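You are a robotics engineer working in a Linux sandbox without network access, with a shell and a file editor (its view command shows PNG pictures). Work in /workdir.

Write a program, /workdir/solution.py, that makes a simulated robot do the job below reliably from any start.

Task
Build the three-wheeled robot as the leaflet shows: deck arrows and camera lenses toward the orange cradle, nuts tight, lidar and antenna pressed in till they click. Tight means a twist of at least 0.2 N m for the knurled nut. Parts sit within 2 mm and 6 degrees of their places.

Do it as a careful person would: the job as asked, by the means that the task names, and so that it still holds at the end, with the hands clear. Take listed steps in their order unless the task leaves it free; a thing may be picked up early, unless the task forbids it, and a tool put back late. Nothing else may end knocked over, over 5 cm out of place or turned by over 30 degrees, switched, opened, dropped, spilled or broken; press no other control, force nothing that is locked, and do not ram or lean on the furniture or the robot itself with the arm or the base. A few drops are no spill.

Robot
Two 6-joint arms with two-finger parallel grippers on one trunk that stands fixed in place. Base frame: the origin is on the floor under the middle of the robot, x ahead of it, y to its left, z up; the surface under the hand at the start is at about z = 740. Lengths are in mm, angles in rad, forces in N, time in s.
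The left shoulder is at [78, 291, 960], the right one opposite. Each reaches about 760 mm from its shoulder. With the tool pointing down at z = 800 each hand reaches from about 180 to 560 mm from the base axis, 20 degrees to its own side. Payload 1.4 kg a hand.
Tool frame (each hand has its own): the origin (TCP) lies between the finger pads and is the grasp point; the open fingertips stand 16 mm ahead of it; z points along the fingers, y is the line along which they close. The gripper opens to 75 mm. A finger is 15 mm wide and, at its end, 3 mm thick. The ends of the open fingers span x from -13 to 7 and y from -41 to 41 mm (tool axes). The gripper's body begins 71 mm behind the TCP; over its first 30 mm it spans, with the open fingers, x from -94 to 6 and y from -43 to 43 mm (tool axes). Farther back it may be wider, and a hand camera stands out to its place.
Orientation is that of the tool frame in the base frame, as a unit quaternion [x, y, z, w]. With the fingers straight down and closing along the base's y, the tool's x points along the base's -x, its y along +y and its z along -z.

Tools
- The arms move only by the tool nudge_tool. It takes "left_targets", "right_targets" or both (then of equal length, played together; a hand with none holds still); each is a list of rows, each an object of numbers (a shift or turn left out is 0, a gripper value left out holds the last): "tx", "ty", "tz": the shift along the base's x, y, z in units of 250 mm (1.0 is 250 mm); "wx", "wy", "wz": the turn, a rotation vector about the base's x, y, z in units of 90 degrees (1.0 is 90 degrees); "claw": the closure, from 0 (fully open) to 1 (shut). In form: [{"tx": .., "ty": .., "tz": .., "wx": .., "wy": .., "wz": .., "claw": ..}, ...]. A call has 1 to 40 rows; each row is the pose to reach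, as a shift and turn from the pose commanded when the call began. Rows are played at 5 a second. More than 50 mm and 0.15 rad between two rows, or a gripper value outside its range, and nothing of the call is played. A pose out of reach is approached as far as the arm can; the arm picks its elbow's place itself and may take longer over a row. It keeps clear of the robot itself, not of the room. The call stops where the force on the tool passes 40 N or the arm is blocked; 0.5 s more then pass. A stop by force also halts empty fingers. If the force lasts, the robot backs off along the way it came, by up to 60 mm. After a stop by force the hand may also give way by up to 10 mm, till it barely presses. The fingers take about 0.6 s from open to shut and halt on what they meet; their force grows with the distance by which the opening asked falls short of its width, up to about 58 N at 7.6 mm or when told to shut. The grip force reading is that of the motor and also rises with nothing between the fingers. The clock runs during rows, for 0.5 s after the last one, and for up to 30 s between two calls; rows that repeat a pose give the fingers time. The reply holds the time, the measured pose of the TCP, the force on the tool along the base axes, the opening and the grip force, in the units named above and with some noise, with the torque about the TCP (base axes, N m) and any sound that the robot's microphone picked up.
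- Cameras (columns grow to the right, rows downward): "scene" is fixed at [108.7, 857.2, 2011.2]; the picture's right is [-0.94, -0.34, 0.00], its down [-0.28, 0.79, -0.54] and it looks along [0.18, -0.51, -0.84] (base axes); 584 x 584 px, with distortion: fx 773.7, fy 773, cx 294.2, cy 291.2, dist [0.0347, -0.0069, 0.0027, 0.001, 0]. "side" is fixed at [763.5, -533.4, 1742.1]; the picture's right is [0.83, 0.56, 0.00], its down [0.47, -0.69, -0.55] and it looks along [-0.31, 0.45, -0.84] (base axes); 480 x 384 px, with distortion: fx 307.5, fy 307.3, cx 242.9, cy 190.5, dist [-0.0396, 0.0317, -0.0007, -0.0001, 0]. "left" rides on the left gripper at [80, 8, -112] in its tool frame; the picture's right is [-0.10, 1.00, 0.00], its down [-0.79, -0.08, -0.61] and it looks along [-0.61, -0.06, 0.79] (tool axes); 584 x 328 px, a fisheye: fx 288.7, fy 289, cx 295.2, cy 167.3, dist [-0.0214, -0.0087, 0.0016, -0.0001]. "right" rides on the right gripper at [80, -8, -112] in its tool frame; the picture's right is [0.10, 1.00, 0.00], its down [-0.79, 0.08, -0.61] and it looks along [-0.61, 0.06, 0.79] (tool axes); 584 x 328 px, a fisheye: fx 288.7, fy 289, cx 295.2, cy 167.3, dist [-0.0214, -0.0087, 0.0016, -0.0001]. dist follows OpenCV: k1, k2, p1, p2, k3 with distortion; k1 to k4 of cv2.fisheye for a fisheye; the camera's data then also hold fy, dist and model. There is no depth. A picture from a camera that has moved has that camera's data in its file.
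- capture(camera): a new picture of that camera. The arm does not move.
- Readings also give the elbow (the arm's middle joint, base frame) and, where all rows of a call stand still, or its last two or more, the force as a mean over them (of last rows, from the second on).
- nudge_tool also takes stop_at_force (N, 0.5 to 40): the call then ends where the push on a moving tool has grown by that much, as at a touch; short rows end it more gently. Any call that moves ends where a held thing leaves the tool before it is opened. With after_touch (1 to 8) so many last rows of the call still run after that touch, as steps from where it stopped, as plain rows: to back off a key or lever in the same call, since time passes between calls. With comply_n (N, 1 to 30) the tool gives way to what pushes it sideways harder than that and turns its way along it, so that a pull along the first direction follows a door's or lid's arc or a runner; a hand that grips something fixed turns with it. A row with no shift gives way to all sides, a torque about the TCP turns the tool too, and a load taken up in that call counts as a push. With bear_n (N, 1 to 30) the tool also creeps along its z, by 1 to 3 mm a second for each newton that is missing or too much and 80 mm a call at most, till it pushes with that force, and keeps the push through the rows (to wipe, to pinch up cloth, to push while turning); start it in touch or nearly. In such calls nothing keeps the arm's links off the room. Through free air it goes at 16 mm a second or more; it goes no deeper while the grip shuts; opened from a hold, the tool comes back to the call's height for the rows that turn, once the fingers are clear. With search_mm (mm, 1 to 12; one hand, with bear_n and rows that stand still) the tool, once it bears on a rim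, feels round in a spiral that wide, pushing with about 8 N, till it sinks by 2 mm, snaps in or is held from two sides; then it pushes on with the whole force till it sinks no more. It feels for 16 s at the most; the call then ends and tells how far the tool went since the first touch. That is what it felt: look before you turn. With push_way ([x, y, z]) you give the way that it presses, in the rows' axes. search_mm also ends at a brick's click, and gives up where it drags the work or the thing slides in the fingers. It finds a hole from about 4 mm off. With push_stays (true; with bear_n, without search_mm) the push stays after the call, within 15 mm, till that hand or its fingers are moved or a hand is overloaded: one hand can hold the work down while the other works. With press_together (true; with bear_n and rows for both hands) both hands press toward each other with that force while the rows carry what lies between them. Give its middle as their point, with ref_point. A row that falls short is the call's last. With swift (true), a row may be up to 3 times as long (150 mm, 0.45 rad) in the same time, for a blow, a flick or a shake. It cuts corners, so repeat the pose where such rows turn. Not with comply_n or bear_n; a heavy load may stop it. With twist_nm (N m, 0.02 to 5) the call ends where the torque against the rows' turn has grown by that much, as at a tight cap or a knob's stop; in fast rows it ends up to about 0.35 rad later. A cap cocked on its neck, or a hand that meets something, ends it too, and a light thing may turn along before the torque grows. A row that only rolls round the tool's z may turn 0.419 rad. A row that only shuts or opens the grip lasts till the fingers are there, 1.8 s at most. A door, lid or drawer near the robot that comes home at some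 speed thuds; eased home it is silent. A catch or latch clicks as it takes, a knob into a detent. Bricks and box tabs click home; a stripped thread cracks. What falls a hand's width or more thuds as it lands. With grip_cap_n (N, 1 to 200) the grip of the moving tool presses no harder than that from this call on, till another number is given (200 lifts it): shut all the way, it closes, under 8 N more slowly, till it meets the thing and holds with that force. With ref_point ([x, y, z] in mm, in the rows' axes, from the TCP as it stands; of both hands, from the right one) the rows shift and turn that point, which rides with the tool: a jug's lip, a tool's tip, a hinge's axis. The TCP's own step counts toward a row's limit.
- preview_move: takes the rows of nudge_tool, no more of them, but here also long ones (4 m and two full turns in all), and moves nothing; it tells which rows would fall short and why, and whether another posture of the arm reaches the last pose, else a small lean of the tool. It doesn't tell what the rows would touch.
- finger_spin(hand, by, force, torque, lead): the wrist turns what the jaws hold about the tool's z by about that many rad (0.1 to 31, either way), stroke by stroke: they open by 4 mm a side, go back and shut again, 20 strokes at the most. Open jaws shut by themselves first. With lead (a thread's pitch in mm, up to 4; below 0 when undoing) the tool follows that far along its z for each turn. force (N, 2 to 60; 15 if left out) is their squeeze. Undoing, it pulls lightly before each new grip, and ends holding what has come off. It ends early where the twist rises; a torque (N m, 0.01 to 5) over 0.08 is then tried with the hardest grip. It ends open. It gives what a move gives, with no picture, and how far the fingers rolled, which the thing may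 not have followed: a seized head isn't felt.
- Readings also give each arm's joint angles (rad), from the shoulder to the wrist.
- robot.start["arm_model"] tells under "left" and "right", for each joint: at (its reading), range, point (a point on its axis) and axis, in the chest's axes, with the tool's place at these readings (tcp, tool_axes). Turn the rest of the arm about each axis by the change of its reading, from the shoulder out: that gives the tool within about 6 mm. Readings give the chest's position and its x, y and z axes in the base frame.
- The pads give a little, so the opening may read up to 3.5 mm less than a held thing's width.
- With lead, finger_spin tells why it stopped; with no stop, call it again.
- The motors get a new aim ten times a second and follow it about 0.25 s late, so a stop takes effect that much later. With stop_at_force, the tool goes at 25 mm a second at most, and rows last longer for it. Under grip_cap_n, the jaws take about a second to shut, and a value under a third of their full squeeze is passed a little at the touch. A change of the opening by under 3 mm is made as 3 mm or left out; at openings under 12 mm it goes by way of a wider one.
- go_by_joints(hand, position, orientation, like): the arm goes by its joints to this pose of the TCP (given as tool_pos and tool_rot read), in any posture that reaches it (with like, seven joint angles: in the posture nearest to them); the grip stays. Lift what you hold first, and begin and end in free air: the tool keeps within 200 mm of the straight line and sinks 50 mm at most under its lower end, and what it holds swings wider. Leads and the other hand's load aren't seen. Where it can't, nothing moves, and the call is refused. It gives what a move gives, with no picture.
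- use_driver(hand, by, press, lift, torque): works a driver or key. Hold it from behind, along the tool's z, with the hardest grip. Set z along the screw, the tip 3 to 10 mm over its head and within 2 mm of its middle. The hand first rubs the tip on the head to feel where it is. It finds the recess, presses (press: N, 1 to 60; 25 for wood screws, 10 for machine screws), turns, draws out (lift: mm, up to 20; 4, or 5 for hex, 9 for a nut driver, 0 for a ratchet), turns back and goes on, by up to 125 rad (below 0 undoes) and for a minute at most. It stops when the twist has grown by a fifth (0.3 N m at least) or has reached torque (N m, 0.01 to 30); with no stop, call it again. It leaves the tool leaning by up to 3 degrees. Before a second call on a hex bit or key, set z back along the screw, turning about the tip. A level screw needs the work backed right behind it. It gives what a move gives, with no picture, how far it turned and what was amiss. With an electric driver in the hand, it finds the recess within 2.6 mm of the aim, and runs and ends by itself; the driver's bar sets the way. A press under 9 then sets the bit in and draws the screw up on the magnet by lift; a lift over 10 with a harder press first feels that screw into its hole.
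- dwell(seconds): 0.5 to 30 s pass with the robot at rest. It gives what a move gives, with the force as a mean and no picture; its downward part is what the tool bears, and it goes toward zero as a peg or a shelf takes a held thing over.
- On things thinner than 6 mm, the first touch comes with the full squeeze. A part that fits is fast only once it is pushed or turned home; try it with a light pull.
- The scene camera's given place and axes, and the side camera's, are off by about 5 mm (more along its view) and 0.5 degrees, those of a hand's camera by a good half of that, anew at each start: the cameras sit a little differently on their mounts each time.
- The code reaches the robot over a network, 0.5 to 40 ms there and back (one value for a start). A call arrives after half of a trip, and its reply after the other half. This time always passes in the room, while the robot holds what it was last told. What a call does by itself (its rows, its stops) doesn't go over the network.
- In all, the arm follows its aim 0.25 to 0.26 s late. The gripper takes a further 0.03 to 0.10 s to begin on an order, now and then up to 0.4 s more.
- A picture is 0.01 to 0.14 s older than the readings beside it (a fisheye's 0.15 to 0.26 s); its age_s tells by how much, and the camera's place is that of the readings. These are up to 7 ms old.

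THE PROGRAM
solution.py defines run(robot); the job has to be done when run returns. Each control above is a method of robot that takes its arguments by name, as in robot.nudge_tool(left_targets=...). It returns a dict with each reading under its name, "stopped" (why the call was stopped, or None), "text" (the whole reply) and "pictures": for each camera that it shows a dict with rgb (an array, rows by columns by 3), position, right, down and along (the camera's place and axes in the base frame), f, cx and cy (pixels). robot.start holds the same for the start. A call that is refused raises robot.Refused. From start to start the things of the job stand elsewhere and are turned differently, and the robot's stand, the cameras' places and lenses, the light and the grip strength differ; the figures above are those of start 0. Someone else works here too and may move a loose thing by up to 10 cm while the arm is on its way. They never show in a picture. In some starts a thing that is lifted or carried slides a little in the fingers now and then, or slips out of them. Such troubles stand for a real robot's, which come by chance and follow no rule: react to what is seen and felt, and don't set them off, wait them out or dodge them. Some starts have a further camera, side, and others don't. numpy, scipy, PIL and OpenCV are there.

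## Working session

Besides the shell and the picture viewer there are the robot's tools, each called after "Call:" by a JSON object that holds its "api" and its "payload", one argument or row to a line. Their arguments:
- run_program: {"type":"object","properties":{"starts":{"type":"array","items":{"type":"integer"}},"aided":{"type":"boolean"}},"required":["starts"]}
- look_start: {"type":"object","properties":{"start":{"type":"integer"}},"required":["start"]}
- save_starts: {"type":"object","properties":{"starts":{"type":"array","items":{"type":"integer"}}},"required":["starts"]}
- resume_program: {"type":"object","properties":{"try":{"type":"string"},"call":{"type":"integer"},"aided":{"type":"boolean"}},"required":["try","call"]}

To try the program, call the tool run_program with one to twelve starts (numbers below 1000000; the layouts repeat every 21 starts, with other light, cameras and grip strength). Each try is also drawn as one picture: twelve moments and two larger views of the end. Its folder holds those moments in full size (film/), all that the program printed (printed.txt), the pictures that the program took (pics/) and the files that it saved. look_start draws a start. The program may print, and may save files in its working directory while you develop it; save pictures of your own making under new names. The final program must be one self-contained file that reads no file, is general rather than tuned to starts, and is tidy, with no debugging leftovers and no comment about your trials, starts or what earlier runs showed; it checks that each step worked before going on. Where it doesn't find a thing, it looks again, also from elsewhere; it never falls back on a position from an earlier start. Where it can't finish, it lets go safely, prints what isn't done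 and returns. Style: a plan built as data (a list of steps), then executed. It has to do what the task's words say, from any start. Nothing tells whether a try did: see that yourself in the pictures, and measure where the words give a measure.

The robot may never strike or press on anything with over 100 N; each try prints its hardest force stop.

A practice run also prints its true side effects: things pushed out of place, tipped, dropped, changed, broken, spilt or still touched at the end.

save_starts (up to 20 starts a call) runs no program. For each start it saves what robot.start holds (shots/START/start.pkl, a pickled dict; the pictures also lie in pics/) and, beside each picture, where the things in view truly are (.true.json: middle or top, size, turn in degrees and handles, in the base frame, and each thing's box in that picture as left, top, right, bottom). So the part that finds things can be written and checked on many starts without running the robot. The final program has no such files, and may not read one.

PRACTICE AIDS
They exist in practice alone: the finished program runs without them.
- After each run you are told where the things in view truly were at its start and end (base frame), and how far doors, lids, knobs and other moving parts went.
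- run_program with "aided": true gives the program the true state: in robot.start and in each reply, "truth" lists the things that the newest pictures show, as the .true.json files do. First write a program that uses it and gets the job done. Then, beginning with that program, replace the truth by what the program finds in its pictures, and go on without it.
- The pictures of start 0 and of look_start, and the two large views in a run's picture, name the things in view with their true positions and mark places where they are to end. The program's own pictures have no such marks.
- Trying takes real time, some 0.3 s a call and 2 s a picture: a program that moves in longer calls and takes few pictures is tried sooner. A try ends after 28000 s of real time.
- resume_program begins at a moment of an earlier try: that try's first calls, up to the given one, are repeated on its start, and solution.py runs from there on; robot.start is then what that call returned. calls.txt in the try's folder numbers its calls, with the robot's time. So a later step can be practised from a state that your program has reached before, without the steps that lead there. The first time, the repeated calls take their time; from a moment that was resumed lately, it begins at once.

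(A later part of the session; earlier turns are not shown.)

```bash
cd /workdir; cat src/j_hands.py
```

```text
# ---------------------------------------------------------------- handling

WEIGHTS = {"drive": 1.4, "battery": 1.2, "lower": 0.9, "upper": 0.8, "lidar": 0.8, "computer": 0.5, "stereo": 0.5, "nut": 0.4}
LEAD, TIGHT, BIT = 1 / (2 * np.pi), 0.29, radians(18)
FORCES = (5, 11, 17, 23, 28, 32, 35)
SNUG, LOOSE = spread(0.8, 0.8, 0.6, 1.2, 1.2, 1.5), spread(1.5, 1.5, 4, 3, 3, 3)
SLIDES = spread(0.5, 0.1, 0.5, 0.3, 1.2, 0.3), spread(2.5, 0.3, 2.5, 1.5, 5, 1.5), spread(7, 1, 7, 3, 18, 3)


def outline(half_x, half_y, z=0):
    return np.array([(x, y, z) for x in (-half_x, half_x) for y in (-half_y, half_y)])


def circle(radius, z=0, turns=ROUND):
    return carry(turns, [(-radius, 0, z)])[:, 0]


# The points with which a part meets its seat, and how much lower than the last the first of them is held on the way in.
# A part that goes over a stud leans the other way.
FEET = {"drive": (outline(13.5, 17.5, -14.5), 3.6), "battery": (outline(17.6, 35.5), 3.6), "computer": (outline(16.5, 27.6), 3.2),
        "stereo": (outline(11.3, 32.3), 3.2), "lidar": (circle(9), 1.2), "antenna": (circle(3.2, -8), 0.5),
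        "short": (circle(3, -15), -0.5), "long": (circle(3, -25), -0.5), "nut": (circle(3), -0.4),
        **{kind: (circle(STUD_OUT, 0, THIRDS), 2.0) for kind in DECKS}}


@dataclass
class Step:
    """One part and its seat: a frame on the base part, and how far above it the part begins to engage."""
    kind: str
    base: str
    frame: np.ndarray
    entry: float
    drops: tuple = (0,)
    finish: str = "rest"
    catch: float = 3.8


def right(miss):
    """Whether a part that is this far from its seat counts as sitting in it."""
    return norm(miss[:2]) < 1.7 and miss[2] > -1.7 and norm(miss[3:]) < radians(4.5)


class Hands:
    """Picks parts up, sets them down and seats them."""

    def __init__(self, eyes):
        self.eyes, self.rig, self.sight, self.planner = eyes, eyes.rig, eyes.sight, Planner(eyes.rig)

    def tool_for(self, body, frame):
        """The pose of the tool that puts the part that it holds at this frame."""
        return frame @ inverse(self.sight.belief.values[body])

    def spare(self, arm, body, tool, width, most):
        """The opening that leaves the fingers as much room beside the part as beside all else."""
        openings = np.minimum(width + 2 * np.arange(3.5, most + 0.1, 0.5), OPEN)
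        postures, space = arm.joints_for(np.array([backed(tool, height) for height in (0, 12, 25)])), Space(arm, skip=[body])
        room = [min(space.gaps(arm.balls(postures, opening, loaded=False), floor=1).min() + 1.5, (opening - width) / 2)
                for opening in openings]
        return openings[np.argmax(room)]

    def overlap(self, body, tool):
        """How far the fingertips reach down beside the part."""
        skin = carry(self.sight.where(body), body.shape.skin)
        tips = carry(tool, [(-5, 0, 15), (7, 0, 15)])
        return skin[norm((skin - tips[0])[:, :2], axis=1) < 30, 2].max(initial=0) - tips[:, 2].min()

    def reach(self, arm, body, grasp, width):
        """Brings the open fingers down beside the part; tells whether it stayed where it was meanwhile."""
        def goal():
            return self.sight.where(body) @ grasp

        opening = self.spare(arm, body, goal(), width, 8)
        travel(arm, arm.joints_for(backed(goal(), HOVER)), opening)
        if not self.eyes.check(self.eyes.shoot(arm.hand), body):
            return False
        spare = (opening - width) / 2
        weights = np.diag(1 / np.array([2, min(2, spare / 3), 3, 0.04, 0.06, 0.04])) @ twist_axes(goal()).T
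        above = np.clip(self.overlap(body, goal()) + 6, 10, HOVER - 8)
        arm.follow(arm.line(backed(goal(), above)), pace=20)
        if not self.eyes.check(self.eyes.shoot(arm.hand), body):
            return False
        arm.settle(backed(goal(), above), weights, 4)
        arm.follow(arm.line(goal(), 5), pace=10, touching=True)
        note("pick miss", twist_between(arm.tool, goal()) @ twist_axes(goal()) * np.repeat([1, 57.3], 3), "above", above, "opening", opening)  #dbg
        arm.settle(goal(), np.diag(1 / np.array([2.5, 2.5, 2.2, 0.05, 0.07, 0.05])) @ twist_axes(goal()).T, 3, touching=True)
        if norm(twist_between(arm.tool, goal())[:3]) > 5.5:
            raise Trouble(f"the fingers do not get down beside the {body.name}")
        return True

    def pick(self, body, move):
        """Grips the part; tells whether it stayed where it was till then."""
        arm = move.arm
        if not self.reach(arm, body, move.grasp, move.width):
            return False
        arm.relax()
        arm.grip(0)
        note("gripped", arm.opening, move.width, self.rig.reply[arm.hand + "_gripper_force"])  #dbg
        if not max(SHUT, move.width - 4.5) < arm.opening < move.width + 3.5:
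            raise Trouble(f"the fingers do not hold the {body.name} as meant")
        self.sight.attach(body, arm.hand, move.grasp)
        arm.friction.weigh(WEIGHTS.get(body.kind, 0.2))
        return True

    def let_go(self, arm, rise, cov):
        body = arm.load
        opening = self.spare(arm, body, arm.tool, arm.opening, 5)
        arm.relax()
        self.sight.release(body, cov)
        arm.friction.weigh(0)
        arm.grip(opening)
        arm.rise(max(rise, self.overlap(body, arm.tool) + 8))

    def set_down(self, arm, frame):
        """Puts the part on the bench and sees where it stays; a drive unit may roll a little on its wheel."""
        body = arm.load
        travel(arm, arm.joints_for(shift(z=HOVER) @ self.tool_for(body, frame)))
        self.see(arm, [arm.hand])
        arm.follow(arm.line(shift(z=6) @ self.tool_for(body, frame)), pace=20)
        arm.follow(arm.line(shift(z=-4) @ self.tool_for(body, frame), 4), pace=5, touching=True)
        note("set down", twist_between(self.sight.where(body), frame) * np.repeat([1, 57.3], 3))  #dbg
        rolling = np.r_[23 * np.cross(frame[:3, 0], UP), frame[:3, 0]] * radians(14) * (body.kind == "drive")
        self.let_go(arm, HOVER, spread(2, 2, 2, 3, 3, 3) + np.outer(rolling, rolling))
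        self.eyes.check(self.eyes.shoot(arm.hand), body)

    def drag(self, body, whim):
        """Draws a part that no grasp reaches nearer over the bench, and finds it again."""
        if not (haul := self.planner.haul(body, whim)):
            self.eyes.relocate([body])
            raise Trouble(f"no hand gets hold of the {body.name}")
        arm, pinch, width, way = haul
        if self.reach(arm, body, pinch, width):
            opening = arm.opening
            arm.relax()
            arm.grip(0)
            note("pinched", arm.opening, width)  #dbg
            if arm.opening > SHUT:
                arm.follow(arm.line(pose(at=way) @ arm.tool), pace=15, touching=True)
                self.sight.nudge([body], way * (1, 1, 0), np.zeros((6, 6)))
                arm.relax()
            arm.grip(opening)
            arm.rise(HOVER)
            self.eyes.relocate([body])

    # ---- seating

    def seat_frame(self, step):
        return self.sight.where(self.eyes.parts(step.base)[0]) @ step.frame

    def wheel_way(self, step):
        """The way to a drive unit's wheel, which hangs lower than its foot and has to pass outside the cradle."""
        return self.seat_frame(step)[:3, 0] * (step.kind == "drive")

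    def seat_frames(self, step):
        """All frames at which the part may be let go, and what each costs for each arm, which feels its way in outward."""
        seat, turns, drops = self.seat_frame(step), KINDS[step.kind].turns, np.array(step.drops)
        against = [[40 * max(arm.outward(seat[:3, 3]) @ self.wheel_way(step) - 0.55, 0)] for arm in self.rig.arms.values()]
        return (shift(z=drops)[:, None] @ seat @ turns).reshape(-1, 4, 4), np.repeat(drops / 24, len(turns)) + against

    def miss(self, body, step):
        """The twist from the part to its seat, turns that don't matter aside."""
        frame, seat, turns = self.sight.where(body), self.seat_frame(step), KINDS[step.kind].turns
        if len(turns) < len(ROUND):
            return min((twist_between(frame, goal) for goal in seat @ turns), key=lambda twist: norm(twist[3:]))
        axis = frame[:3, 2] * (np.sign(frame[2, 2]) if len(turns) > len(ROUND) else 1)
        lean = np.cross(axis, seat[:3, 2])
        return np.r_[seat[:3, 3] - frame[:3, 3], unit(lean) * np.arctan2(norm(lean), axis @ seat[:3, 2])]

    def aligned(self, body, step, height, twist=np.zeros(6)):
        """The pose of the tool that holds the part square over its seat, this far up, but for a twist about its foot."""
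        seat, foot = twisted(self.sight.where(body), self.miss(body, step)), self.foot(body, step)
        return self.tool_for(body, twisted(shift(z=height) @ seat, twist_at(self.sight.where(body)[:3, 3] - foot) @ twist))

    def foot(self, body, step):
        return self.sight.where(body)[:3, 3] + UP * FEET[step.kind][0][0, 2]

    def height(self, body, step):
        return -self.miss(body, step)[2]

    def engaged(self, body, step):
        """Whether the part is in its seat or on its stud, if not all the way down."""
        miss = self.miss(body, step)
        return norm(miss[:2]) < 4 and -4 < -miss[2] < step.entry - 2 and norm(miss[3:]) < radians(10)

    def lean(self, step, way):
        """The turn that dips the part's leading corner, so that it finds the seat first and stops at its far wall."""
        feet, dip = FEET[step.kind]
        feet = (feet * (1, 1, 0)) @ self.seat_frame(step)[:3, :3].T
        slope = np.linalg.pinv(feet)[:, (feet @ way).argmax()]
        return np.cross(UP, slope) * dip / np.ptp(feet @ slope)

    def watch(self, arm, step, way):
        """Brings the other hand's camera to where it sees the seat from another side; gives the cameras to look with."""
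        other, target = self.rig.other(arm), carry(self.seat_frame(step), (0, 0, step.entry + SHAPES[step.kind].corners[:, 2].min()))
        view = self.sight.where(self.eyes.album[-1])[:3, 2] * (1, 1, 0)
        try:
            space = Space.beside(other, way)
            other.follow(Space.beside(other).route(space.viewpoint(target, 190, 330, 32, unlike=[unit(view)])))
            return arm.hand, other.hand
        except Trouble:
            return arm.hand,

    def see(self, arm, cameras):
        """Measures the part that the hand holds with these cameras; it has slid only if that fits clearly better."""
        if arm.opening < SHUT:
            raise Trouble(f"the {arm.load.name} has slipped out of the fingers")
        sight, body, pictures, trials = self.sight, arm.load, [self.eyes.shoot(camera) for camera in cameras], []
        prior = sight.belief
        for doubt, order in itertools.product(SLIDES, itertools.permutations(pictures)):
            sight.belief = prior.copy()
            sight.loosen_grip(body, doubt)
            shares = [sight.fit(picture, body, 0.42) for picture in order]
            slid = norm(carry(sight.belief.values[body] - prior.values[body], body.shape.corners), axis=1).mean()
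            found = np.mean([max(share, 0.3) ** 3 for share in shares if share is not None] or [1]) ** (1 / 3)
            trials.append((found - min(slid / 60, 0.25), sight.belief))
            note("  see", shares, slid, trials[-1][0])  #dbg
            if trials[-1][0] > 0.78 + 0.08 * (len(cameras) == 1):
                break
        sight.belief = max(trials, key=lambda trial: trial[0])[1]

    def approach(self, arm, step, cameras):
        """Brings the part just over its seat and a little short of it, moving outward last."""
        body, out = arm.load, arm.outward(self.seat_frame(step)[:3, 3])
        wheel = self.wheel_way(step)
        lean, level = self.lean(step, out - 3 * wheel), step.entry + abs(FEET[step.kind][1]) / 2 + 3

        def leaning(height, ahead):
            """The tool's pose at this height and this far out, with as much of the lean as the arm reaches."""
            for share in (1, 0.6, 0.3, 0):
                if np.isfinite(arm.strain(arm.joints_for(self.aligned(body, step, level, np.r_[3 * out, share * lean])))):
                    break
            return self.aligned(body, step, height, np.r_[ahead * out + wheel * max(2 - ahead * out @ wheel, 0), share * lean])

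        for _ in range(3):
            arm.follow(arm.line(leaning(level + 5, -6)), pace=10)
            note("hover", self.state(arm, step))  #dbg
            if self.height(body, step) > level:
                break
        self.see(arm, cameras)
        goal = leaning(level, -2.5)
        arm.follow(arm.line(goal), pace=6)
        span = norm(FEET[step.kind][0][0, :2]) * (len(KINDS[step.kind].turns) < len(ROUND))
        weights = np.vstack([np.r_[np.cross(UP, out), 0, 0, 0] / 2, np.r_[0, 0, 0, out] / 0.025, np.r_[0, 0, 0, UP] * span / 0.45])
        arm.settle(goal, weights @ twist_at(self.foot(body, step) - arm.tool[:3, 3]), 3, usable=(0, 4, 5))
        note("approach", self.state(arm, step), "lean", np.degrees(lean))  #dbg

    def state(self, arm, step):  #dbg
        m, out = self.miss(arm.load, step), arm.outward(self.seat_frame(step)[:3, 3])  #dbg
        m = -twist_at(self.foot(arm.load, step) - self.sight.where(arm.load)[:3, 3]) @ m  #dbg
        return np.r_[m[:3] @ out, m[:3] @ np.cross(UP, out), m[2] - step.entry, np.degrees(m[3:])]  #dbg

    def rub(self, arm, step, level, depth, advance):
        """Rubs the part from side to side under a light push, and outward, till it sinks this deep under the level it rides on."""
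        body, foot = arm.load, self.foot(arm.load, step)
        out, slopes = arm.outward(foot), arm.jacobian(foot)
        side = np.cross(UP, out)
        ways = np.array([np.r_[out, 0, 0, 0], np.r_[side, 0, 0, 0], np.r_[UP, 0, 0, 0], np.r_[0, 0, 0, UP]]) @ slopes
        outward, across, about = np.zeros((3, 6))
        outward[1:3], across[0] = np.linalg.solve(ways[[0, 2], 1:3], (1, 0)), 1 / ways[1, 0]
        about[[0, 5]] = np.linalg.solve(ways[[1, 3]][:, [0, 5]], (0, 1)) * (step.kind in DECKS)

        def off():
            miss = twist_at(self.foot(body, step) - self.sight.where(body)[:3, 3]) @ self.miss(body, step)
            return -miss[:3] @ out, -miss[:3] @ side

        press, clicks = arm.friction.lag(arm.joints, 1)[1] + radians(0.45), self.rig.clicks
        aim = arm.reading + arm.friction.lag(arm.joints, np.array([0, 0, -0.8 * bool(advance), 0, 0, 0]))
        aim += slopes[2] * -2 / 1000 / STIFFNESS - off()[1] * across
        swing, last, heights = 7, off(), [self.height(body, step)]
        for count in range(24):
            aloft = bool(advance) and heights[-1] > level + 0.5
            if aloft and count > 3 and heights[-3] - heights[-1] < 0.5:
                level, aloft, press = heights[-1], False, press - radians(0.24)
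            press += radians(0.12) * (aloft and count > 0)
            fall = np.clip(heights[-1] - level - 0.5, 0, 6) if aloft else 1.5 * (heights[-1] < step.entry - 1.8)
            aim[1] = arm.reading[1] + press + fall / -ways[2, 1]
< truncated lines 276-303 >
...          self.see(arm, cameras); note("missed", self.state(arm, step))  #dbg
            arm.follow(arm.line(shift(z=step.entry + 8 - self.height(body, step)) @ arm.tool), pace=8, touching=True)
            self.see(arm, cameras)
        raise Trouble(f"the {body.name} does not go into its seat")

    def lower(self, arm, step, height, cameras):
        """Straightens the part and slides it down its seat to this height, in strides that grow as long as it follows.

        A spacer wedges on its stud if the soft wrist gives way, so for it the aims lead by a push straight down.
        """
        body, stalls = arm.load, 0
        stride, force, end = (4, 3, height - 1) if step.kind in SPACERS else (14, 0, height - 4)
        while stalls < 5:
            start, push = self.height(body, step), (force + 2 * stalls) * arm.give(self.foot(body, step))
            stride = min(stride, start - end)
            arm.follow(arm.line(self.aligned(body, step, start - stride), 6), pace=8, touching=True, push=push)
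            now = self.height(body, step)
            note("down", self.state(arm, step), now, "to", height, "stride", stride, "lag", np.degrees(arm.aim - arm.reading))  #dbg
            if now < height + 2.5:
                return
            if start - now > max(0.4 * stride, 1.5):
                stride = min(2 * stride, 30)
                continue
            stride, stalls = 8, stalls + 1
            if stalls % 2:
                self.rub(arm, step, now - 2.5, 0, 0)
            else:
                self.see(arm, cameras)

    def centre(self, arm, step, cameras, clicks):
        """Takes the part off the walls of its pocket, in which it has some play, and presses it home if it sits tight."""
        body = arm.load
        self.see(arm, cameras)
        note("centre", self.miss(body, step) * np.repeat([1, 57.3], 3))  #dbg
        high = self.height(body, step) > 1.2
        if norm(self.miss(body, step)[:2]) > 1.1:
            weights = np.diag(1 / np.array([1.2, 1.2, 2.5, 0.04, 0.04, 0.04])) @ twist_at(self.foot(body, step) - arm.tool[:3, 3])
            arm.settle(self.aligned(body, step, 1.8), weights, 6, touching=True)
            note("centred", self.miss(body, step) * np.repeat([1, 57.3], 3))  #dbg
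        for forces in (FORCES[:2], FORCES[1:4], FORCES[2:6]):
            if high:
                self.press(arm, self.foot(body, step), clicks, forces)
                cameras = [arm.hand]
                self.see(arm, cameras)
                high = self.height(body, step) > 1.5
                note("pressed", self.miss(body, step) * np.repeat([1, 57.3], 3))  #dbg
        return cameras

    def press(self, arm, point, clicks, forces=FORCES):
        """Pushes straight down at this point, harder and harder, till there have been more than so many clicks."""
        park(self.rig.other(arm))
        push = arm.give(point)
        start = arm.reading + arm.friction.lag(arm.joints, np.sign(push) * (abs(push) > 2e-4))
        for force in forces:
            if self.rig.clicks == clicks:
                arm.send([start + push * force] * 2, pace=20)
                note("press", force, arm.tool[:3, 3], "F", self.rig.reply[arm.hand + "_force"], self.rig.reply[arm.hand + "_ft_torque"], "lag", np.degrees(arm.aim - arm.reading), self.rig.clicks - clicks)  #dbg
        arm.send([start], pace=35)

    def push(self, arm, body, clicks):
        """Presses on the part's top with the tips of the shut fingers."""
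        arm.grip(0)
        top = carry(self.sight.where(body), (0, 0, body.shape.corners[:, 2].max()))
        tool = pose(arm.tool[:3, :3], top) @ shift(-1, 0, -15)
        arm.follow(arm.line(shift(z=8) @ tool), pace=15)
        arm.follow(arm.line(shift(z=-4) @ tool, 4), pace=6, touching=True)
        self.press(arm, top, clicks)
        arm.rise(HOVER)

    def screw(self, body, step, whim):
        """Turns the nut down stroke by stroke with a light grip, near the end bit by bit, and tightens it once it bears."""
        stroke = self.planner.stroke(body, self.seat_frame(step), whim)
        arm, span, angle, idle = stroke.arm, stroke.span, stroke.entry, [0.08]
        first, lowest = stroke.first, stroke.lowest  #dbg

        def tools(angles):
            foot = self.sight.where(body)[:3, 3] + UP * max(stroke.lowest - self.height(body, step), 0)
            return pose(at=foot) @ turn("z", -np.array(angles)) @ stroke.first

        def swing(end, opening):
            """Turns the hand round the nut to this angle; gives the twist that is felt there."""
            nonlocal angle
            angles, angle = np.linspace(angle, end, 40), end
            bends = abs(np.diff(arm.joints_for(tools(angles))[:, 2]))
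            rows = np.r_[0, np.maximum(abs(np.diff(angles)) / BIT, bends / BEND).cumsum()]
            arm.swing(arm.joints_for(tools(np.interp(np.linspace(0, rows[-1], int(rows[-1] + 1.8)), rows, angles))), opening)
            note("  swing", np.degrees(end), "h", self.height(body, step), "M", self.rig.reply[arm.hand + "_ft_torque"], arm.opening, self.rig.reply[arm.hand + "_gripper_force"], "lag", np.degrees(arm.aim - arm.reading), "off", twist_between(tools(end), arm.tool)[:3] @ (turn("z", -end) @ pose(np.c_[np.cross(first[:3, 1], UP), first[:3, 1], UP]))[:3, :3])  #dbg
            if norm(twist_between(tools(end), arm.tool)[:3]) > 11:
                raise Trouble(f"the fingers catch on something beside the {body.name}")
            return self.rig.reply[arm.hand + "_ft_torque"][2]

        def probe(opening):
            """The twist after one short stroke. The soft arm and pads limit it, so that it cannot strip the thread."""
            swing((span - BIT) / 2, NUT_FREE)
            arm.grip(opening)
            return swing((span + BIT) / 2, opening)

        def tighten():
            """Tells whether the nut withstands the twist asked for, twice running, under a firmer and firmer grip."""
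            empty, twists = probe(NUT_FREE), [0]
            for squeeze in (4.5, 6, 8, 8, 8, 8):
                twists.append(probe(NUT_WIDTH - squeeze) - empty)
                note("tighten", twists[-1])  #dbg
                if min(twists[-2:]) > TIGHT or twists[-1] < 0.1:
                    break
            arm.relax()
            arm.grip(NUT_FREE)
            return np.mean(sorted(twists)[-2:]) > TIGHT - 0.04 and twists[-1] > 0.2

        park(self.rig.other(arm))
        note("stroke", arm.hand, np.degrees(span), "lowest", lowest, "lean", np.degrees(np.arccos(-first[2, 2])), (inverse(first) @ (0, 0, 11.65, 1))[:3], np.degrees(arm.joints_for(tools([0, span]))).round().tolist())  #dbg
        if not self.reach(arm, body, inverse(self.sight.where(body)) @ tools(angle), NUT_WIDTH):
            raise Trouble(f"the {body.name} is not on its stud")
        bears = self.height(body, step) < 0.7
        for count in range(int(8.5 / LEAD / span) + 4):
            if bears and tighten():
                break
            swing(0, NUT_FREE)
            if count % 3 == 2:
                self.eyes.jostle(0.2, 0.4)
                self.sight.fit(self.eyes.shoot(arm.hand), body, 0.4)
                note("height", self.height(body, step))  #dbg
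            bears = False
            while angle < span - 0.1 and not bears:
                height = self.height(body, step)
                turned = min(max((height - 0.6) / LEAD, 2 * BIT), span - angle)
                twist = swing(angle + turned, NUT_WIDTH - 2.4)
                self.sight.nudge([body], -0.9 * LEAD * turned * UP, spread(0.01, 0.01, 0.1, 0.01, 0.01, 0.01))
                idle += [twist] * int(height > 1)
                bears = twist > np.median(idle) + 0.1 + 0.06 * (height > 2)
            bears |= self.height(body, step) < -0.9
        else:
            raise Trouble(f"the {body.name} does not get tight")
        arm.rise(HOVER)
        self.eyes.jostle(0.7, 1.5)
        self.verify(body, step, [arm.hand])

    def verify(self, body, step, cameras, height=0):
        """Checks by eye, if need be from more sides, that the part sits in its seat or this far up on it."""
        sight, eyes = self.sight, self.eyes
        seat = inverse(self.seat_frame(step)) @ shift(z=height) @ twisted(sight.where(body), self.miss(body, step))
        pictures, body.seated = [eyes.shoot(camera) for camera in cameras], False

        def trial(prior, doubt):
            """The belief, the share of edges found and the miss, when the part may be this far from its place."""
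            sight.belief = prior.copy()
            sight.tie(body, eyes.parts(step.base)[0], self.seat_frame(step) @ seat, doubt)
            areas = np.array([sight.presence(picture, body)[1] for picture in pictures])
            shares = [(sight.fit(pictures[k], body, 0.3), areas[k] ** 0.5) for k in np.argsort(-areas) if areas[k] > 170]
            shares, weights = np.array([found for found in shares if found[0] is not None] or [(0, 1)]).T
            return sight.belief, np.average(shares, weights=weights), self.miss(body, step) + np.r_[height * UP, 0, 0, 0]

        for looks in range(3):
            if looks:
                target = carry(self.seat_frame(step), body.shape.middle)
                views = [unit(sight.where(old)[:3, 2] * (1, 1, 0)) for old in pictures]
                pictures.append(eyes.look(eyes.nearest_arm(target), target, 170, 300, 40, unlike=views))
            prior = sight.belief
            (snug, share, miss), (loose, best, far) = (trial(prior, doubt) for doubt in (SNUG, (1 + looks) ** 2 * LOOSE))
            note("verify", share, miss * np.repeat([1, 57.3], 3), best, far * np.repeat([1, 57.3], 3))  #dbg
            if share > 0.42 and right(miss) and (share > best - 0.08 or right(far)):
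                sight.belief, body.seated = snug, not height
                return
            sight.belief = prior
        sight.belief = loose
        if best < 0.4:
            eyes.relocate([body])
        raise Trouble(f"the {body.name} does not sit right")

    # ---- whole steps

    def candidates(self, step):
        """The loose parts of the step's kind, the nearest to the seat first."""
        bodies = [body for body in self.eyes.parts(step.kind) if not body.seated]
        if not bodies:
            self.eyes.survey()
            raise Trouble(f"the {KINDS[step.kind].name} was not to be seen")
        return sorted(bodies, key=lambda body: norm((self.sight.where(body) - self.seat_frame(step))[:3, 3]))

    def advance(self, step, clicks, whim):
        """Makes the next move toward the step's end; tells whether that is reached."""
        self.eyes.keep(0)
        self.eyes.hints = {step.kind: shift(z=np.arange(0, step.entry + 3, 3)) @ self.seat_frame(step)}
        bodies = self.candidates(step)
        body, engaged = bodies[0], self.engaged(bodies[0], step)
        if step.kind == "stereo" and body not in self.eyes.faced:
            self.eyes.face(body)
            return False
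        if engaged and step.finish == "screw":
            self.screw(body, step, whim)
            return True
        if engaged and right(self.miss(body, step)) and (step.finish in ("rest", "centre") or self.rig.clicks > clicks):
            self.verify(body, step, [])
            return True
        for body in bodies[:1] if engaged else bodies:
            if move := self.planner.plan(body, *self.seat_frames(step), step.entry + 14, whim):
                break
        else:
            self.drag(body, whim)
            return False
        note("move", move.arm.hand, move.width, move.final, move.target[:3, 3], np.degrees(move.arm.joints_for(self.sight.where(body) @ move.grasp)), np.degrees(move.arm.joints_for(move.target @ move.grasp)))  #dbg
        arm, cameras, drop = move.arm, [move.arm.hand], (move.target - self.seat_frame(step))[2, 3]
        if not self.pick(body, move):
            return False
        if not engaged:
            arm.rise(HOVER, pace=15)
            self.see(arm, [arm.hand])
            if not move.final:
                self.set_down(arm, move.target)
                return False
            cameras = self.insert(arm, step, move)
        if step.finish != "screw":
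            self.lower(arm, step, drop, cameras)
        if step.finish == "centre":
            cameras = self.centre(arm, step, cameras, clicks)
        if step.finish == "press":
            self.press(arm, self.foot(body, step), clicks)
        self.let_go(arm, max(step.entry + 12 - drop, 30), np.zeros((6, 6)))
        if step.finish == "push" and self.rig.clicks == clicks:
            self.push(arm, body, clicks)
        if step.finish in ("press", "push"):
            if self.rig.clicks == clicks:
                raise Trouble(f"the {body.name} does not click")
            cameras = [arm.hand]
        self.verify(body, step, cameras, drop * (step.finish == "screw"))
        if step.finish == "screw":
            self.screw(body, step, whim)
        return True

    def recover(self, step):
        """Leaves both hands empty and in free air, and every part's place known."""
        for arm in sorted(self.rig.arms.values(), key=lambda arm: bool(arm.load)):
            body = arm.load
            arm.reset()
            if body:
                arm.grip(0)
            if body and arm.opening > SHUT and self.engaged(body, step):
                self.let_go(arm, step.entry + 12, spread(1, 1, 3, 2, 2, 2))
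            elif body and arm.opening > SHUT:
                if Space(arm).clearance(arm.joints[None])[0] < 20:
                    arm.rise(HOVER, pace=15)
                self.see(arm, [arm.hand])
                self.set_down(arm, self.planner.spot_for(arm))
            elif body:
                self.sight.release(body, spread(3, 3, 3, 5, 5, 5))
                arm.friction.weigh(0)
                arm.rise(HOVER)
                self.eyes.relocate([body])
            else:
                if Space(arm).clearance(arm.joints[None])[0] < 12:
                    arm.grip(min(arm.opening + 8, OPEN))
                    arm.rise(HOVER)
                with suppress(Trouble):
                    park(arm)

    def place(self, step):
        """Takes a part of the step's kind to its seat, if need be in several moves and after mishaps."""
        clicks, mishaps, sound = self.rig.clicks, 0, True
        for _ in range(24):
            try:
                if not sound:
                    self.eyes.jostle(1.5, 2)
                    self.recover(step)
                sound = True
                if self.advance(step, clicks, min(mishaps, 3)):
                    return
            except self.rig.troubles as trouble:
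                print(f"Trying again: {trouble}.")
                note("TROUBLE", trouble, "" if isinstance(trouble, Trouble) else traceback.format_exc())  #dbg
                mishaps, sound = mishaps + 1, False
                if mishaps > globals().get("MAX_MISHAPS", 99): break  #dbg
        raise Trouble(f"the {KINDS[step.kind].name} could not be fitted")
```

```bash
cd /workdir; sed -n 274,306p src/j_hands.py; cat src/f_arm.py
```

```text
            fall = np.clip(heights[-1] - level - 0.5, 0, 6) if aloft else 1.5 * (heights[-1] < step.entry - 1.8)
            aim[1] = arm.reading[1] + press + fall / -ways[2, 1]
            aim += outward * advance * (np.clip(-2.5 - last[0], 0, 2) + (not aloft))
            arm.send([aim + (-1) ** count * swing * across + (-1) ** (count // 2) * radians(2) * about * (not aloft)], pace=4)
            now = off()
            heights.append(self.height(body, step))
            note("  rub", count, self.state(arm, step), "swing", swing, "lag", np.degrees(arm.aim - arm.reading))  #dbg
            if heights[-1] < level - depth or self.rig.clicks > clicks:
                return norm(now) < 5
            if now[0] > 3 or not advance and count > 4:
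                break
            swing, last = np.clip(swing + 0.4 * (5.5 - abs(now[1] - last[1])) * (count > 0), 4, 12), now
        return False

    def insert(self, arm, step, move):
        """Carries the part over its seat and gets it started there; gives the cameras that see this."""
        body, drop = arm.load, (move.target - self.seat_frame(step))[2, 3]
        way = arm.joints_for(shift(z=np.linspace(step.entry + 14 - drop, 0, 4)) @ self.tool_for(body, move.target))
        if not np.isfinite(way).all():
            raise Trouble(f"the {body.name} is not held so that it reaches its seat")
        travel(arm, way[0])
        self.see(arm, [arm.hand])
        cameras = self.watch(arm, step, way[1:])
        for attempt in range(4):
            self.approach(arm, step, cameras)
            caught = self.rub(arm, step, step.entry, step.catch, 0.6)
            self.eyes.jostle(0.3, 0.5)
            if caught:
                return cameras
            self.see(arm, cameras); note("missed", self.state(arm, step))  #dbg
            arm.follow(arm.line(shift(z=step.entry + 8 - self.height(body, step)) @ arm.tool), pace=8, touching=True)
            self.see(arm, cameras)
        raise Trouble(f"the {body.name} does not go into its seat")
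# ---------------------------------------------------------------- moving the arms

OPEN, SHUT = 75.0, 1.0
BEND = radians(14)  # The most by which the elbow follows in one row.
STIFFNESS = np.array([80.0, 80, 80, 10, 10, 10])
# How far the joints trail their aims: against their motion, then for each N m of load against their motion and at rest.
DRAG, LOADED_DRAG, DROOP = radians([(0.36, 0.29, 0.2, 0.78, 0.78, 0.78), (0, 0.14, 0.18, 0.55, 1.1, 0), (0, -0.03, -0.05, -0.27, -0.86, 0)])
SCATTER = radians([0.06, 0.15, 0.12, 0.15, 0.12, 0.12])


class Trouble(Exception):
    """Something did not go as meant; the step may be tried again."""


def backed(tools, distance):
    """The tool poses drawn back as nearly straight up as the open fingers can without sweeping sideways."""
    closing = tools[..., :3, 1]
    return pose(at=distance * unit(UP - closing * closing[..., 2:])) @ tools


class Friction:
    """Learns how far an arm's joints trail their aims: a factor on each one's drag and droop, and the weight in the hand."""

    def __init__(self, hand):
        self.hand, self.factors, self.cov = hand, np.r_[np.ones(12), 0], np.diag(np.repeat([0.15, 0.5, 0], [6, 6, 1]) ** 2)

    def terms(self, joints, ways):
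        load, lift = gravity_load(self.hand, joints), jacobian(self.hand, joints, tool_at(self.hand, joints)[:3, 3])[2]
        return np.c_[np.diag(ways * (DRAG + LOADED_DRAG * abs(load))), np.diag(DROOP * load), lift / 1000 / STIFFNESS]

    def lag(self, joints, ways=0):
        return self.terms(joints, ways) @ self.factors

    def weigh(self, weight):
        self.factors[-1], self.cov[-1], self.cov[:, -1] = weight, 0, 0
        self.cov[-1, -1] = (0.5 * weight) ** 2

    def learn(self, joints, ways, lag):
        """Takes in the lags after a slow move. Folding or stretching the arm hardly moves the tool, and is followed loosely."""
        moved, folding = ways != 0, radians([0, 0.35, -0.8, 0.65, 0, 0])
        terms, noise = self.terms(joints, ways)[moved], (np.diag(1.7 * SCATTER) ** 2 + np.outer(folding, folding))[moved][:, moved]
        surprise = np.clip(lag[moved] - terms @ self.factors, -0.025, 0.025)
        gain = self.cov @ terms.T @ np.linalg.inv(terms @ self.cov @ terms.T + noise)
        self.factors += gain @ surprise
        self.cov += np.diag(np.repeat([0.015, 0.05, 0], [6, 6, 1]) ** 2) - gain @ terms @ self.cov


class Arm:
    """Drives one arm by its joints. Friction makes each joint trail its aim, so the aim leads by what was learnt of that."""

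    def __init__(self, rig, hand):
        self.rig, self.sight, self.hand = rig, rig.sight, hand
        self.aim, self.friction, self.stopped = self.reading, Friction(hand), False

    @property
    def reading(self):
        return self.sight.postures[self.hand].joints

    @property
    def joints(self):
        return self.sight.joints(self.hand)

    @property
    def tool(self):
        return self.sight.tool(self.hand)

    @property
    def opening(self):
        return self.sight.openings[self.hand]

    @property
    def load(self):
        return next((body for body in self.sight.bodies if body.hand == self.hand), None)

    def joints_for(self, tools):
        return joints_for(self.hand, inverse(self.sight.stand(self.hand)) @ tools, self.sight.longer(self.hand))

    def tool_at(self, joints):
        return self.sight.stand(self.hand) @ tool_at(self.hand, joints, self.sight.longer(self.hand))

    def jacobian(self, point):
        stand = self.sight.stand(self.hand)
        return twist_axes(stand) @ jacobian(self.hand, self.joints, carry(inverse(stand), point), self.sight.longer(self.hand))

    def give(self, point):
        """How far the aims have to lead for each newton with which this point is to push down."""
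        return -self.jacobian(point)[2] / 1000 / STIFFNESS

    def outward(self, point):
        return unit((point - arm_base(self.hand)) * (1, 1, 0))

    def room(self, joints):
        """How far each joint is from its limits, the elbow also from full stretch."""
        read = joints - self.sight.belief.values[self.hand, "zero"]
        room = np.minimum(np.minimum(read, joints) - JOINT_LOW, JOINT_HIGH - np.maximum(read, joints))
        room[..., 2] = np.minimum(room[..., 2], read[..., 2] - 0.42)
        return room

    def strain(self, joints):
        """A cost for postures near the joints' limits or at full stretch; infinite beyond."""
        room = self.room(joints)
        cost = (np.maximum(0.3 - room, 0) ** 2).sum(-1) * 15
        return np.where((room > 0.07).all(-1), cost, np.inf)

    def balls(self, joints, opening=None, loaded=True):
        """The balls of hand, load and arm at these postures."""
        local = hand_balls(self.hand, self.opening if opening is None else opening)
        if loaded and self.load:
            skin = carry(self.sight.belief.values[self.load], self.load.shape.skin[:int(20 + 2 * self.load.shape.radius)])
            local = np.vstack([local, np.c_[skin, np.full(len(skin), 3)]])
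        links = link_balls(self.hand, joints)
        links[..., :3] = carry(self.sight.stand(self.hand), links[..., :3])
        return np.concatenate([placed(self.tool_at(joints), local), links], -2)

    def play(self, rows, openings, **options):
        """Plays rows of aims, and the openings that are given by row."""
        rows = np.clip(rows, np.maximum(JOINT_LOW + 0.01, (-9, -9, 0.33, -9, -9, -9)), JOINT_HIGH - 0.01)
        for first in range(0, len(rows), 40):
            start, targets = tool_at(self.hand, self.aim), []
            for row, self.aim in enumerate(rows[first:first + 40], first):
                twist = twist_between(start, tool_at(self.hand, self.aim)) / np.repeat([250, np.pi / 2], 3)
                targets.append(dict(zip(("tx", "ty", "tz", "wx", "wy", "wz"), twist.tolist())))
                if openings.get(row) is not None:
                    targets[-1]["claw"] = float(np.clip(1 - openings[row] / OPEN, 0, 1))
            reply = self.rig.take_in(self.rig.robot.nudge_tool(**{self.hand + "_targets": targets}, **options))
            short = [key for key in reply if "out of reach" in key]
            if reply["stopped"] or short:
                trailing = 0 if reply["stopped"] else self.sight.postures[self.hand].factors[self.hand, "play"]
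                self.aim, self.stopped = self.reading + self.friction.lag(self.joints, trailing), True
                raise Trouble(f"the {self.hand} arm was stopped: {reply['stopped'] or short[0]}")

    def send(self, aims, pace=47, opening=None):
        """Plays these aims, with as many rows between them as the pace (mm a row) asks for. The fingers move from half way on."""
        rows, last = [], self.aim
        for aim in aims:
            tools = tool_at(self.hand, np.linspace(last, aim, 9))
            speed = 8 * norm([twist_between(a, b).reshape(2, 3) for a, b in zip(tools, tools[1:])], axis=2).max(0)
            count = int(max(speed[0] / pace, speed[1] / min(0.14, pace / 150), abs(aim - last)[2] / BEND)) + 1
            rows += list(np.linspace(last, aim, count + 1)[1:])
            last = aim
        rows += [last] * (pace > 20)
        self.play(rows, {max(len(rows) - 2, 0) // 2: opening})

    def lead(self, path):
        """Aims that take the true joints along the path, and the way that each joint goes last."""
        play = self.sight.postures[self.hand].factors[self.hand, "play"]
        last, lag, ways, aims = self.joints, self.aim - self.reading, np.zeros(6), []
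        for goal in path:
            moving = abs(goal - last) > 2e-4
            ways, play = (np.where(moving, np.sign(goal - last), old) for old in (ways, play))
            wanted = np.where(moving, self.friction.lag(goal, ways), lag)
            if not aims:
                turning = np.where(moving, self.friction.lag(last, ways), lag) - lag
                aims += [self.aim + 0.85 * turning] * bool((abs(turning) > 0.007).any())
            aims.append(goal - self.sight.joint_error(self.sight.factors(self.hand, goal, play)) + wanted)
            last, lag = goal, wanted
        return aims, ways

    def follow(self, path, pace=47, touching=False, opening=None, push=0):
        """Moves the true joints along the path; slowly in free air, this also teaches how much they trail."""
        before, (aims, ways) = self.reading, self.lead(path)
        self.send(np.array(aims + aims[-1:]) + push, pace, opening)
        if pace <= 20 and not touching:
            self.friction.learn(self.joints, ways * ((self.reading - before) * ways > 0.002), self.aim - self.reading)

    def swing(self, path, opening):
        """Sets the fingers and goes on from the path's first posture at one a row. It aims wide of the bends, which the arm cuts."""
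        aims = self.lead([*(path[1:-1] - 0.55 * np.diff(path, 2, axis=0)), path[-1]])[0]
        self.play([*aims, aims[-1]], {0: opening}, swift=True)

    def line(self, goal, step=12):
        """Joint angles along the straight way to this pose of the tool."""
        start = self.tool
        twist = twist_between(start, goal)
        count = int(max(norm(twist[:3]) / step, norm(twist[3:]) / 0.1)) + 1
        path = self.joints_for(np.array([twisted(start, twist * (k + 1) / count) for k in range(count)]))
        if not np.isfinite(path).all():
            raise Trouble(f"the {self.hand} arm does not reach that far")
        return path

    def rise(self, height, pace=20):
        """Draws the hand back by this much, or as far as it reaches."""
        path = self.joints_for((shift(z=np.linspace(0, height, 8)[1:]) @ self.tool) if self.load
                               else np.array([backed(self.tool, part * height / 7) for part in range(1, 8)]))
        reached = (self.room(path) > 0.03).all(1)
        self.follow(path[reached] if reached.all() else [*path[reached], self.joints - (0, height / 500, 0, 0, 0, 0)], pace)

    def settle(self, goal, weights, tries, touching=False, usable=range(6)):
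        """Brings the tool so near the goal that the weighted twist is under 1, moving as few joints as will do."""
        for _ in range(tries):
            miss = weights @ twist_between(self.tool, goal)
            if norm(miss) < 1:
                return True
            slopes = weights @ self.jacobian(self.tool[:3, 3])
            choices = []
            for chosen in (list(chosen) for count in range(len(usable)) for chosen in itertools.combinations(usable, count + 1)):
                step, part = np.zeros(6), slopes[:, chosen]
                step[chosen] = np.linalg.solve(part.T @ part + 30 * np.eye(len(chosen)), part.T @ miss)
                choices.append((norm(miss - slopes @ step) ** 2 + norm(part * SCATTER[chosen]) ** 2, step))
            self.follow([self.joints + min(choices, key=lambda choice: choice[0])[1]], 10, touching)
        return norm(weights @ twist_between(self.tool, goal)) < 1

    def relax(self):
        """Puts each aim in the middle of its joint's dead band, so that the hand stays put when it lets go."""
        self.send([self.reading + self.friction.lag(self.joints)], pace=15)

    def reset(self):
        """Makes the aim known again after a stop, by sending the arm to where it is."""
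        if self.stopped:
            reply, aim = self.rig.reply, self.reading
            with suppress(self.rig.robot.Refused):
                self.rig.take_in(self.rig.robot.go_by_joints(hand=self.hand, position=list(reply[self.hand + "_tool_pos"]),
                                                             orientation=list(reply[self.hand + "_tool_rot"]),
                                                             like=list(reply[self.hand + "_joint angles"])))
                self.aim, self.stopped = aim, False

    def grip(self, opening):
        self.play([self.aim] * 2, {0: opening})


class Rig:
    """The robot: its readings, its cameras and its two arms."""

    def __init__(self, robot):
        self.robot, self.sight, self.clicks, self.floor = robot, Sight(), 0, BENCH + 140
        self.troubles = Trouble, robot.Refused, ValueError, LookupError
        self.take_in(robot.start)
        self.arms = {hand: Arm(self, hand) for hand in HANDS}
        self.fixed_cameras = [camera for camera in ("scene", "side") if camera in robot.start["pictures"]]

    def take_in(self, reply):
        """Reads the joints, made finer by the tool's pose, which is rounded less."""
        for hand in HANDS:
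            read, side = reply[hand + "_joint angles"], SIDE[hand]
            joints = np.array([side * read[0], read[1], read[3], read[4], side * (read[5] - np.pi / 2), side * read[6]])
            tool = pose(Rotation.from_quat(reply[hand + "_tool_rot"]).as_matrix(), reply[hand + "_tool_pos"])
            weights = 1 / np.repeat([0.14, 0.001], 3)
            slopes = jacobian(hand, joints, tool[:3, 3]) * weights[:, None]
            miss = twist_between(tool_at(hand, joints), tool) * weights
            joints += np.linalg.solve(slopes.T @ slopes + np.eye(6) / 0.0004 ** 2, slopes.T @ miss)
            self.sight.read(hand, joints, reply[hand + "_gripper_width"])
        self.reply, self.still = reply, False
        self.clicks += "snap" in reply["text"] or "click" in reply["text"]
        if (extra := [line for line in reply["text"].split("\n") if not line.startswith(("left_", "right_", "chest", "t:", "stops so far", "left joints", "right joints"))]): note("TEXT", extra)  #dbg
        return reply

    def rest(self):
        """Lets the joints come to rest."""
        if not self.still:
            self.take_in(self.robot.dwell(seconds=0.5))
            self.still = True

    def capture(self, camera):
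        self.rest()
        return self.sight.take(camera, self.robot.capture(camera=camera)["pictures"][camera])

    def other(self, arm):
        return next(other for other in self.arms.values() if other is not arm)
```

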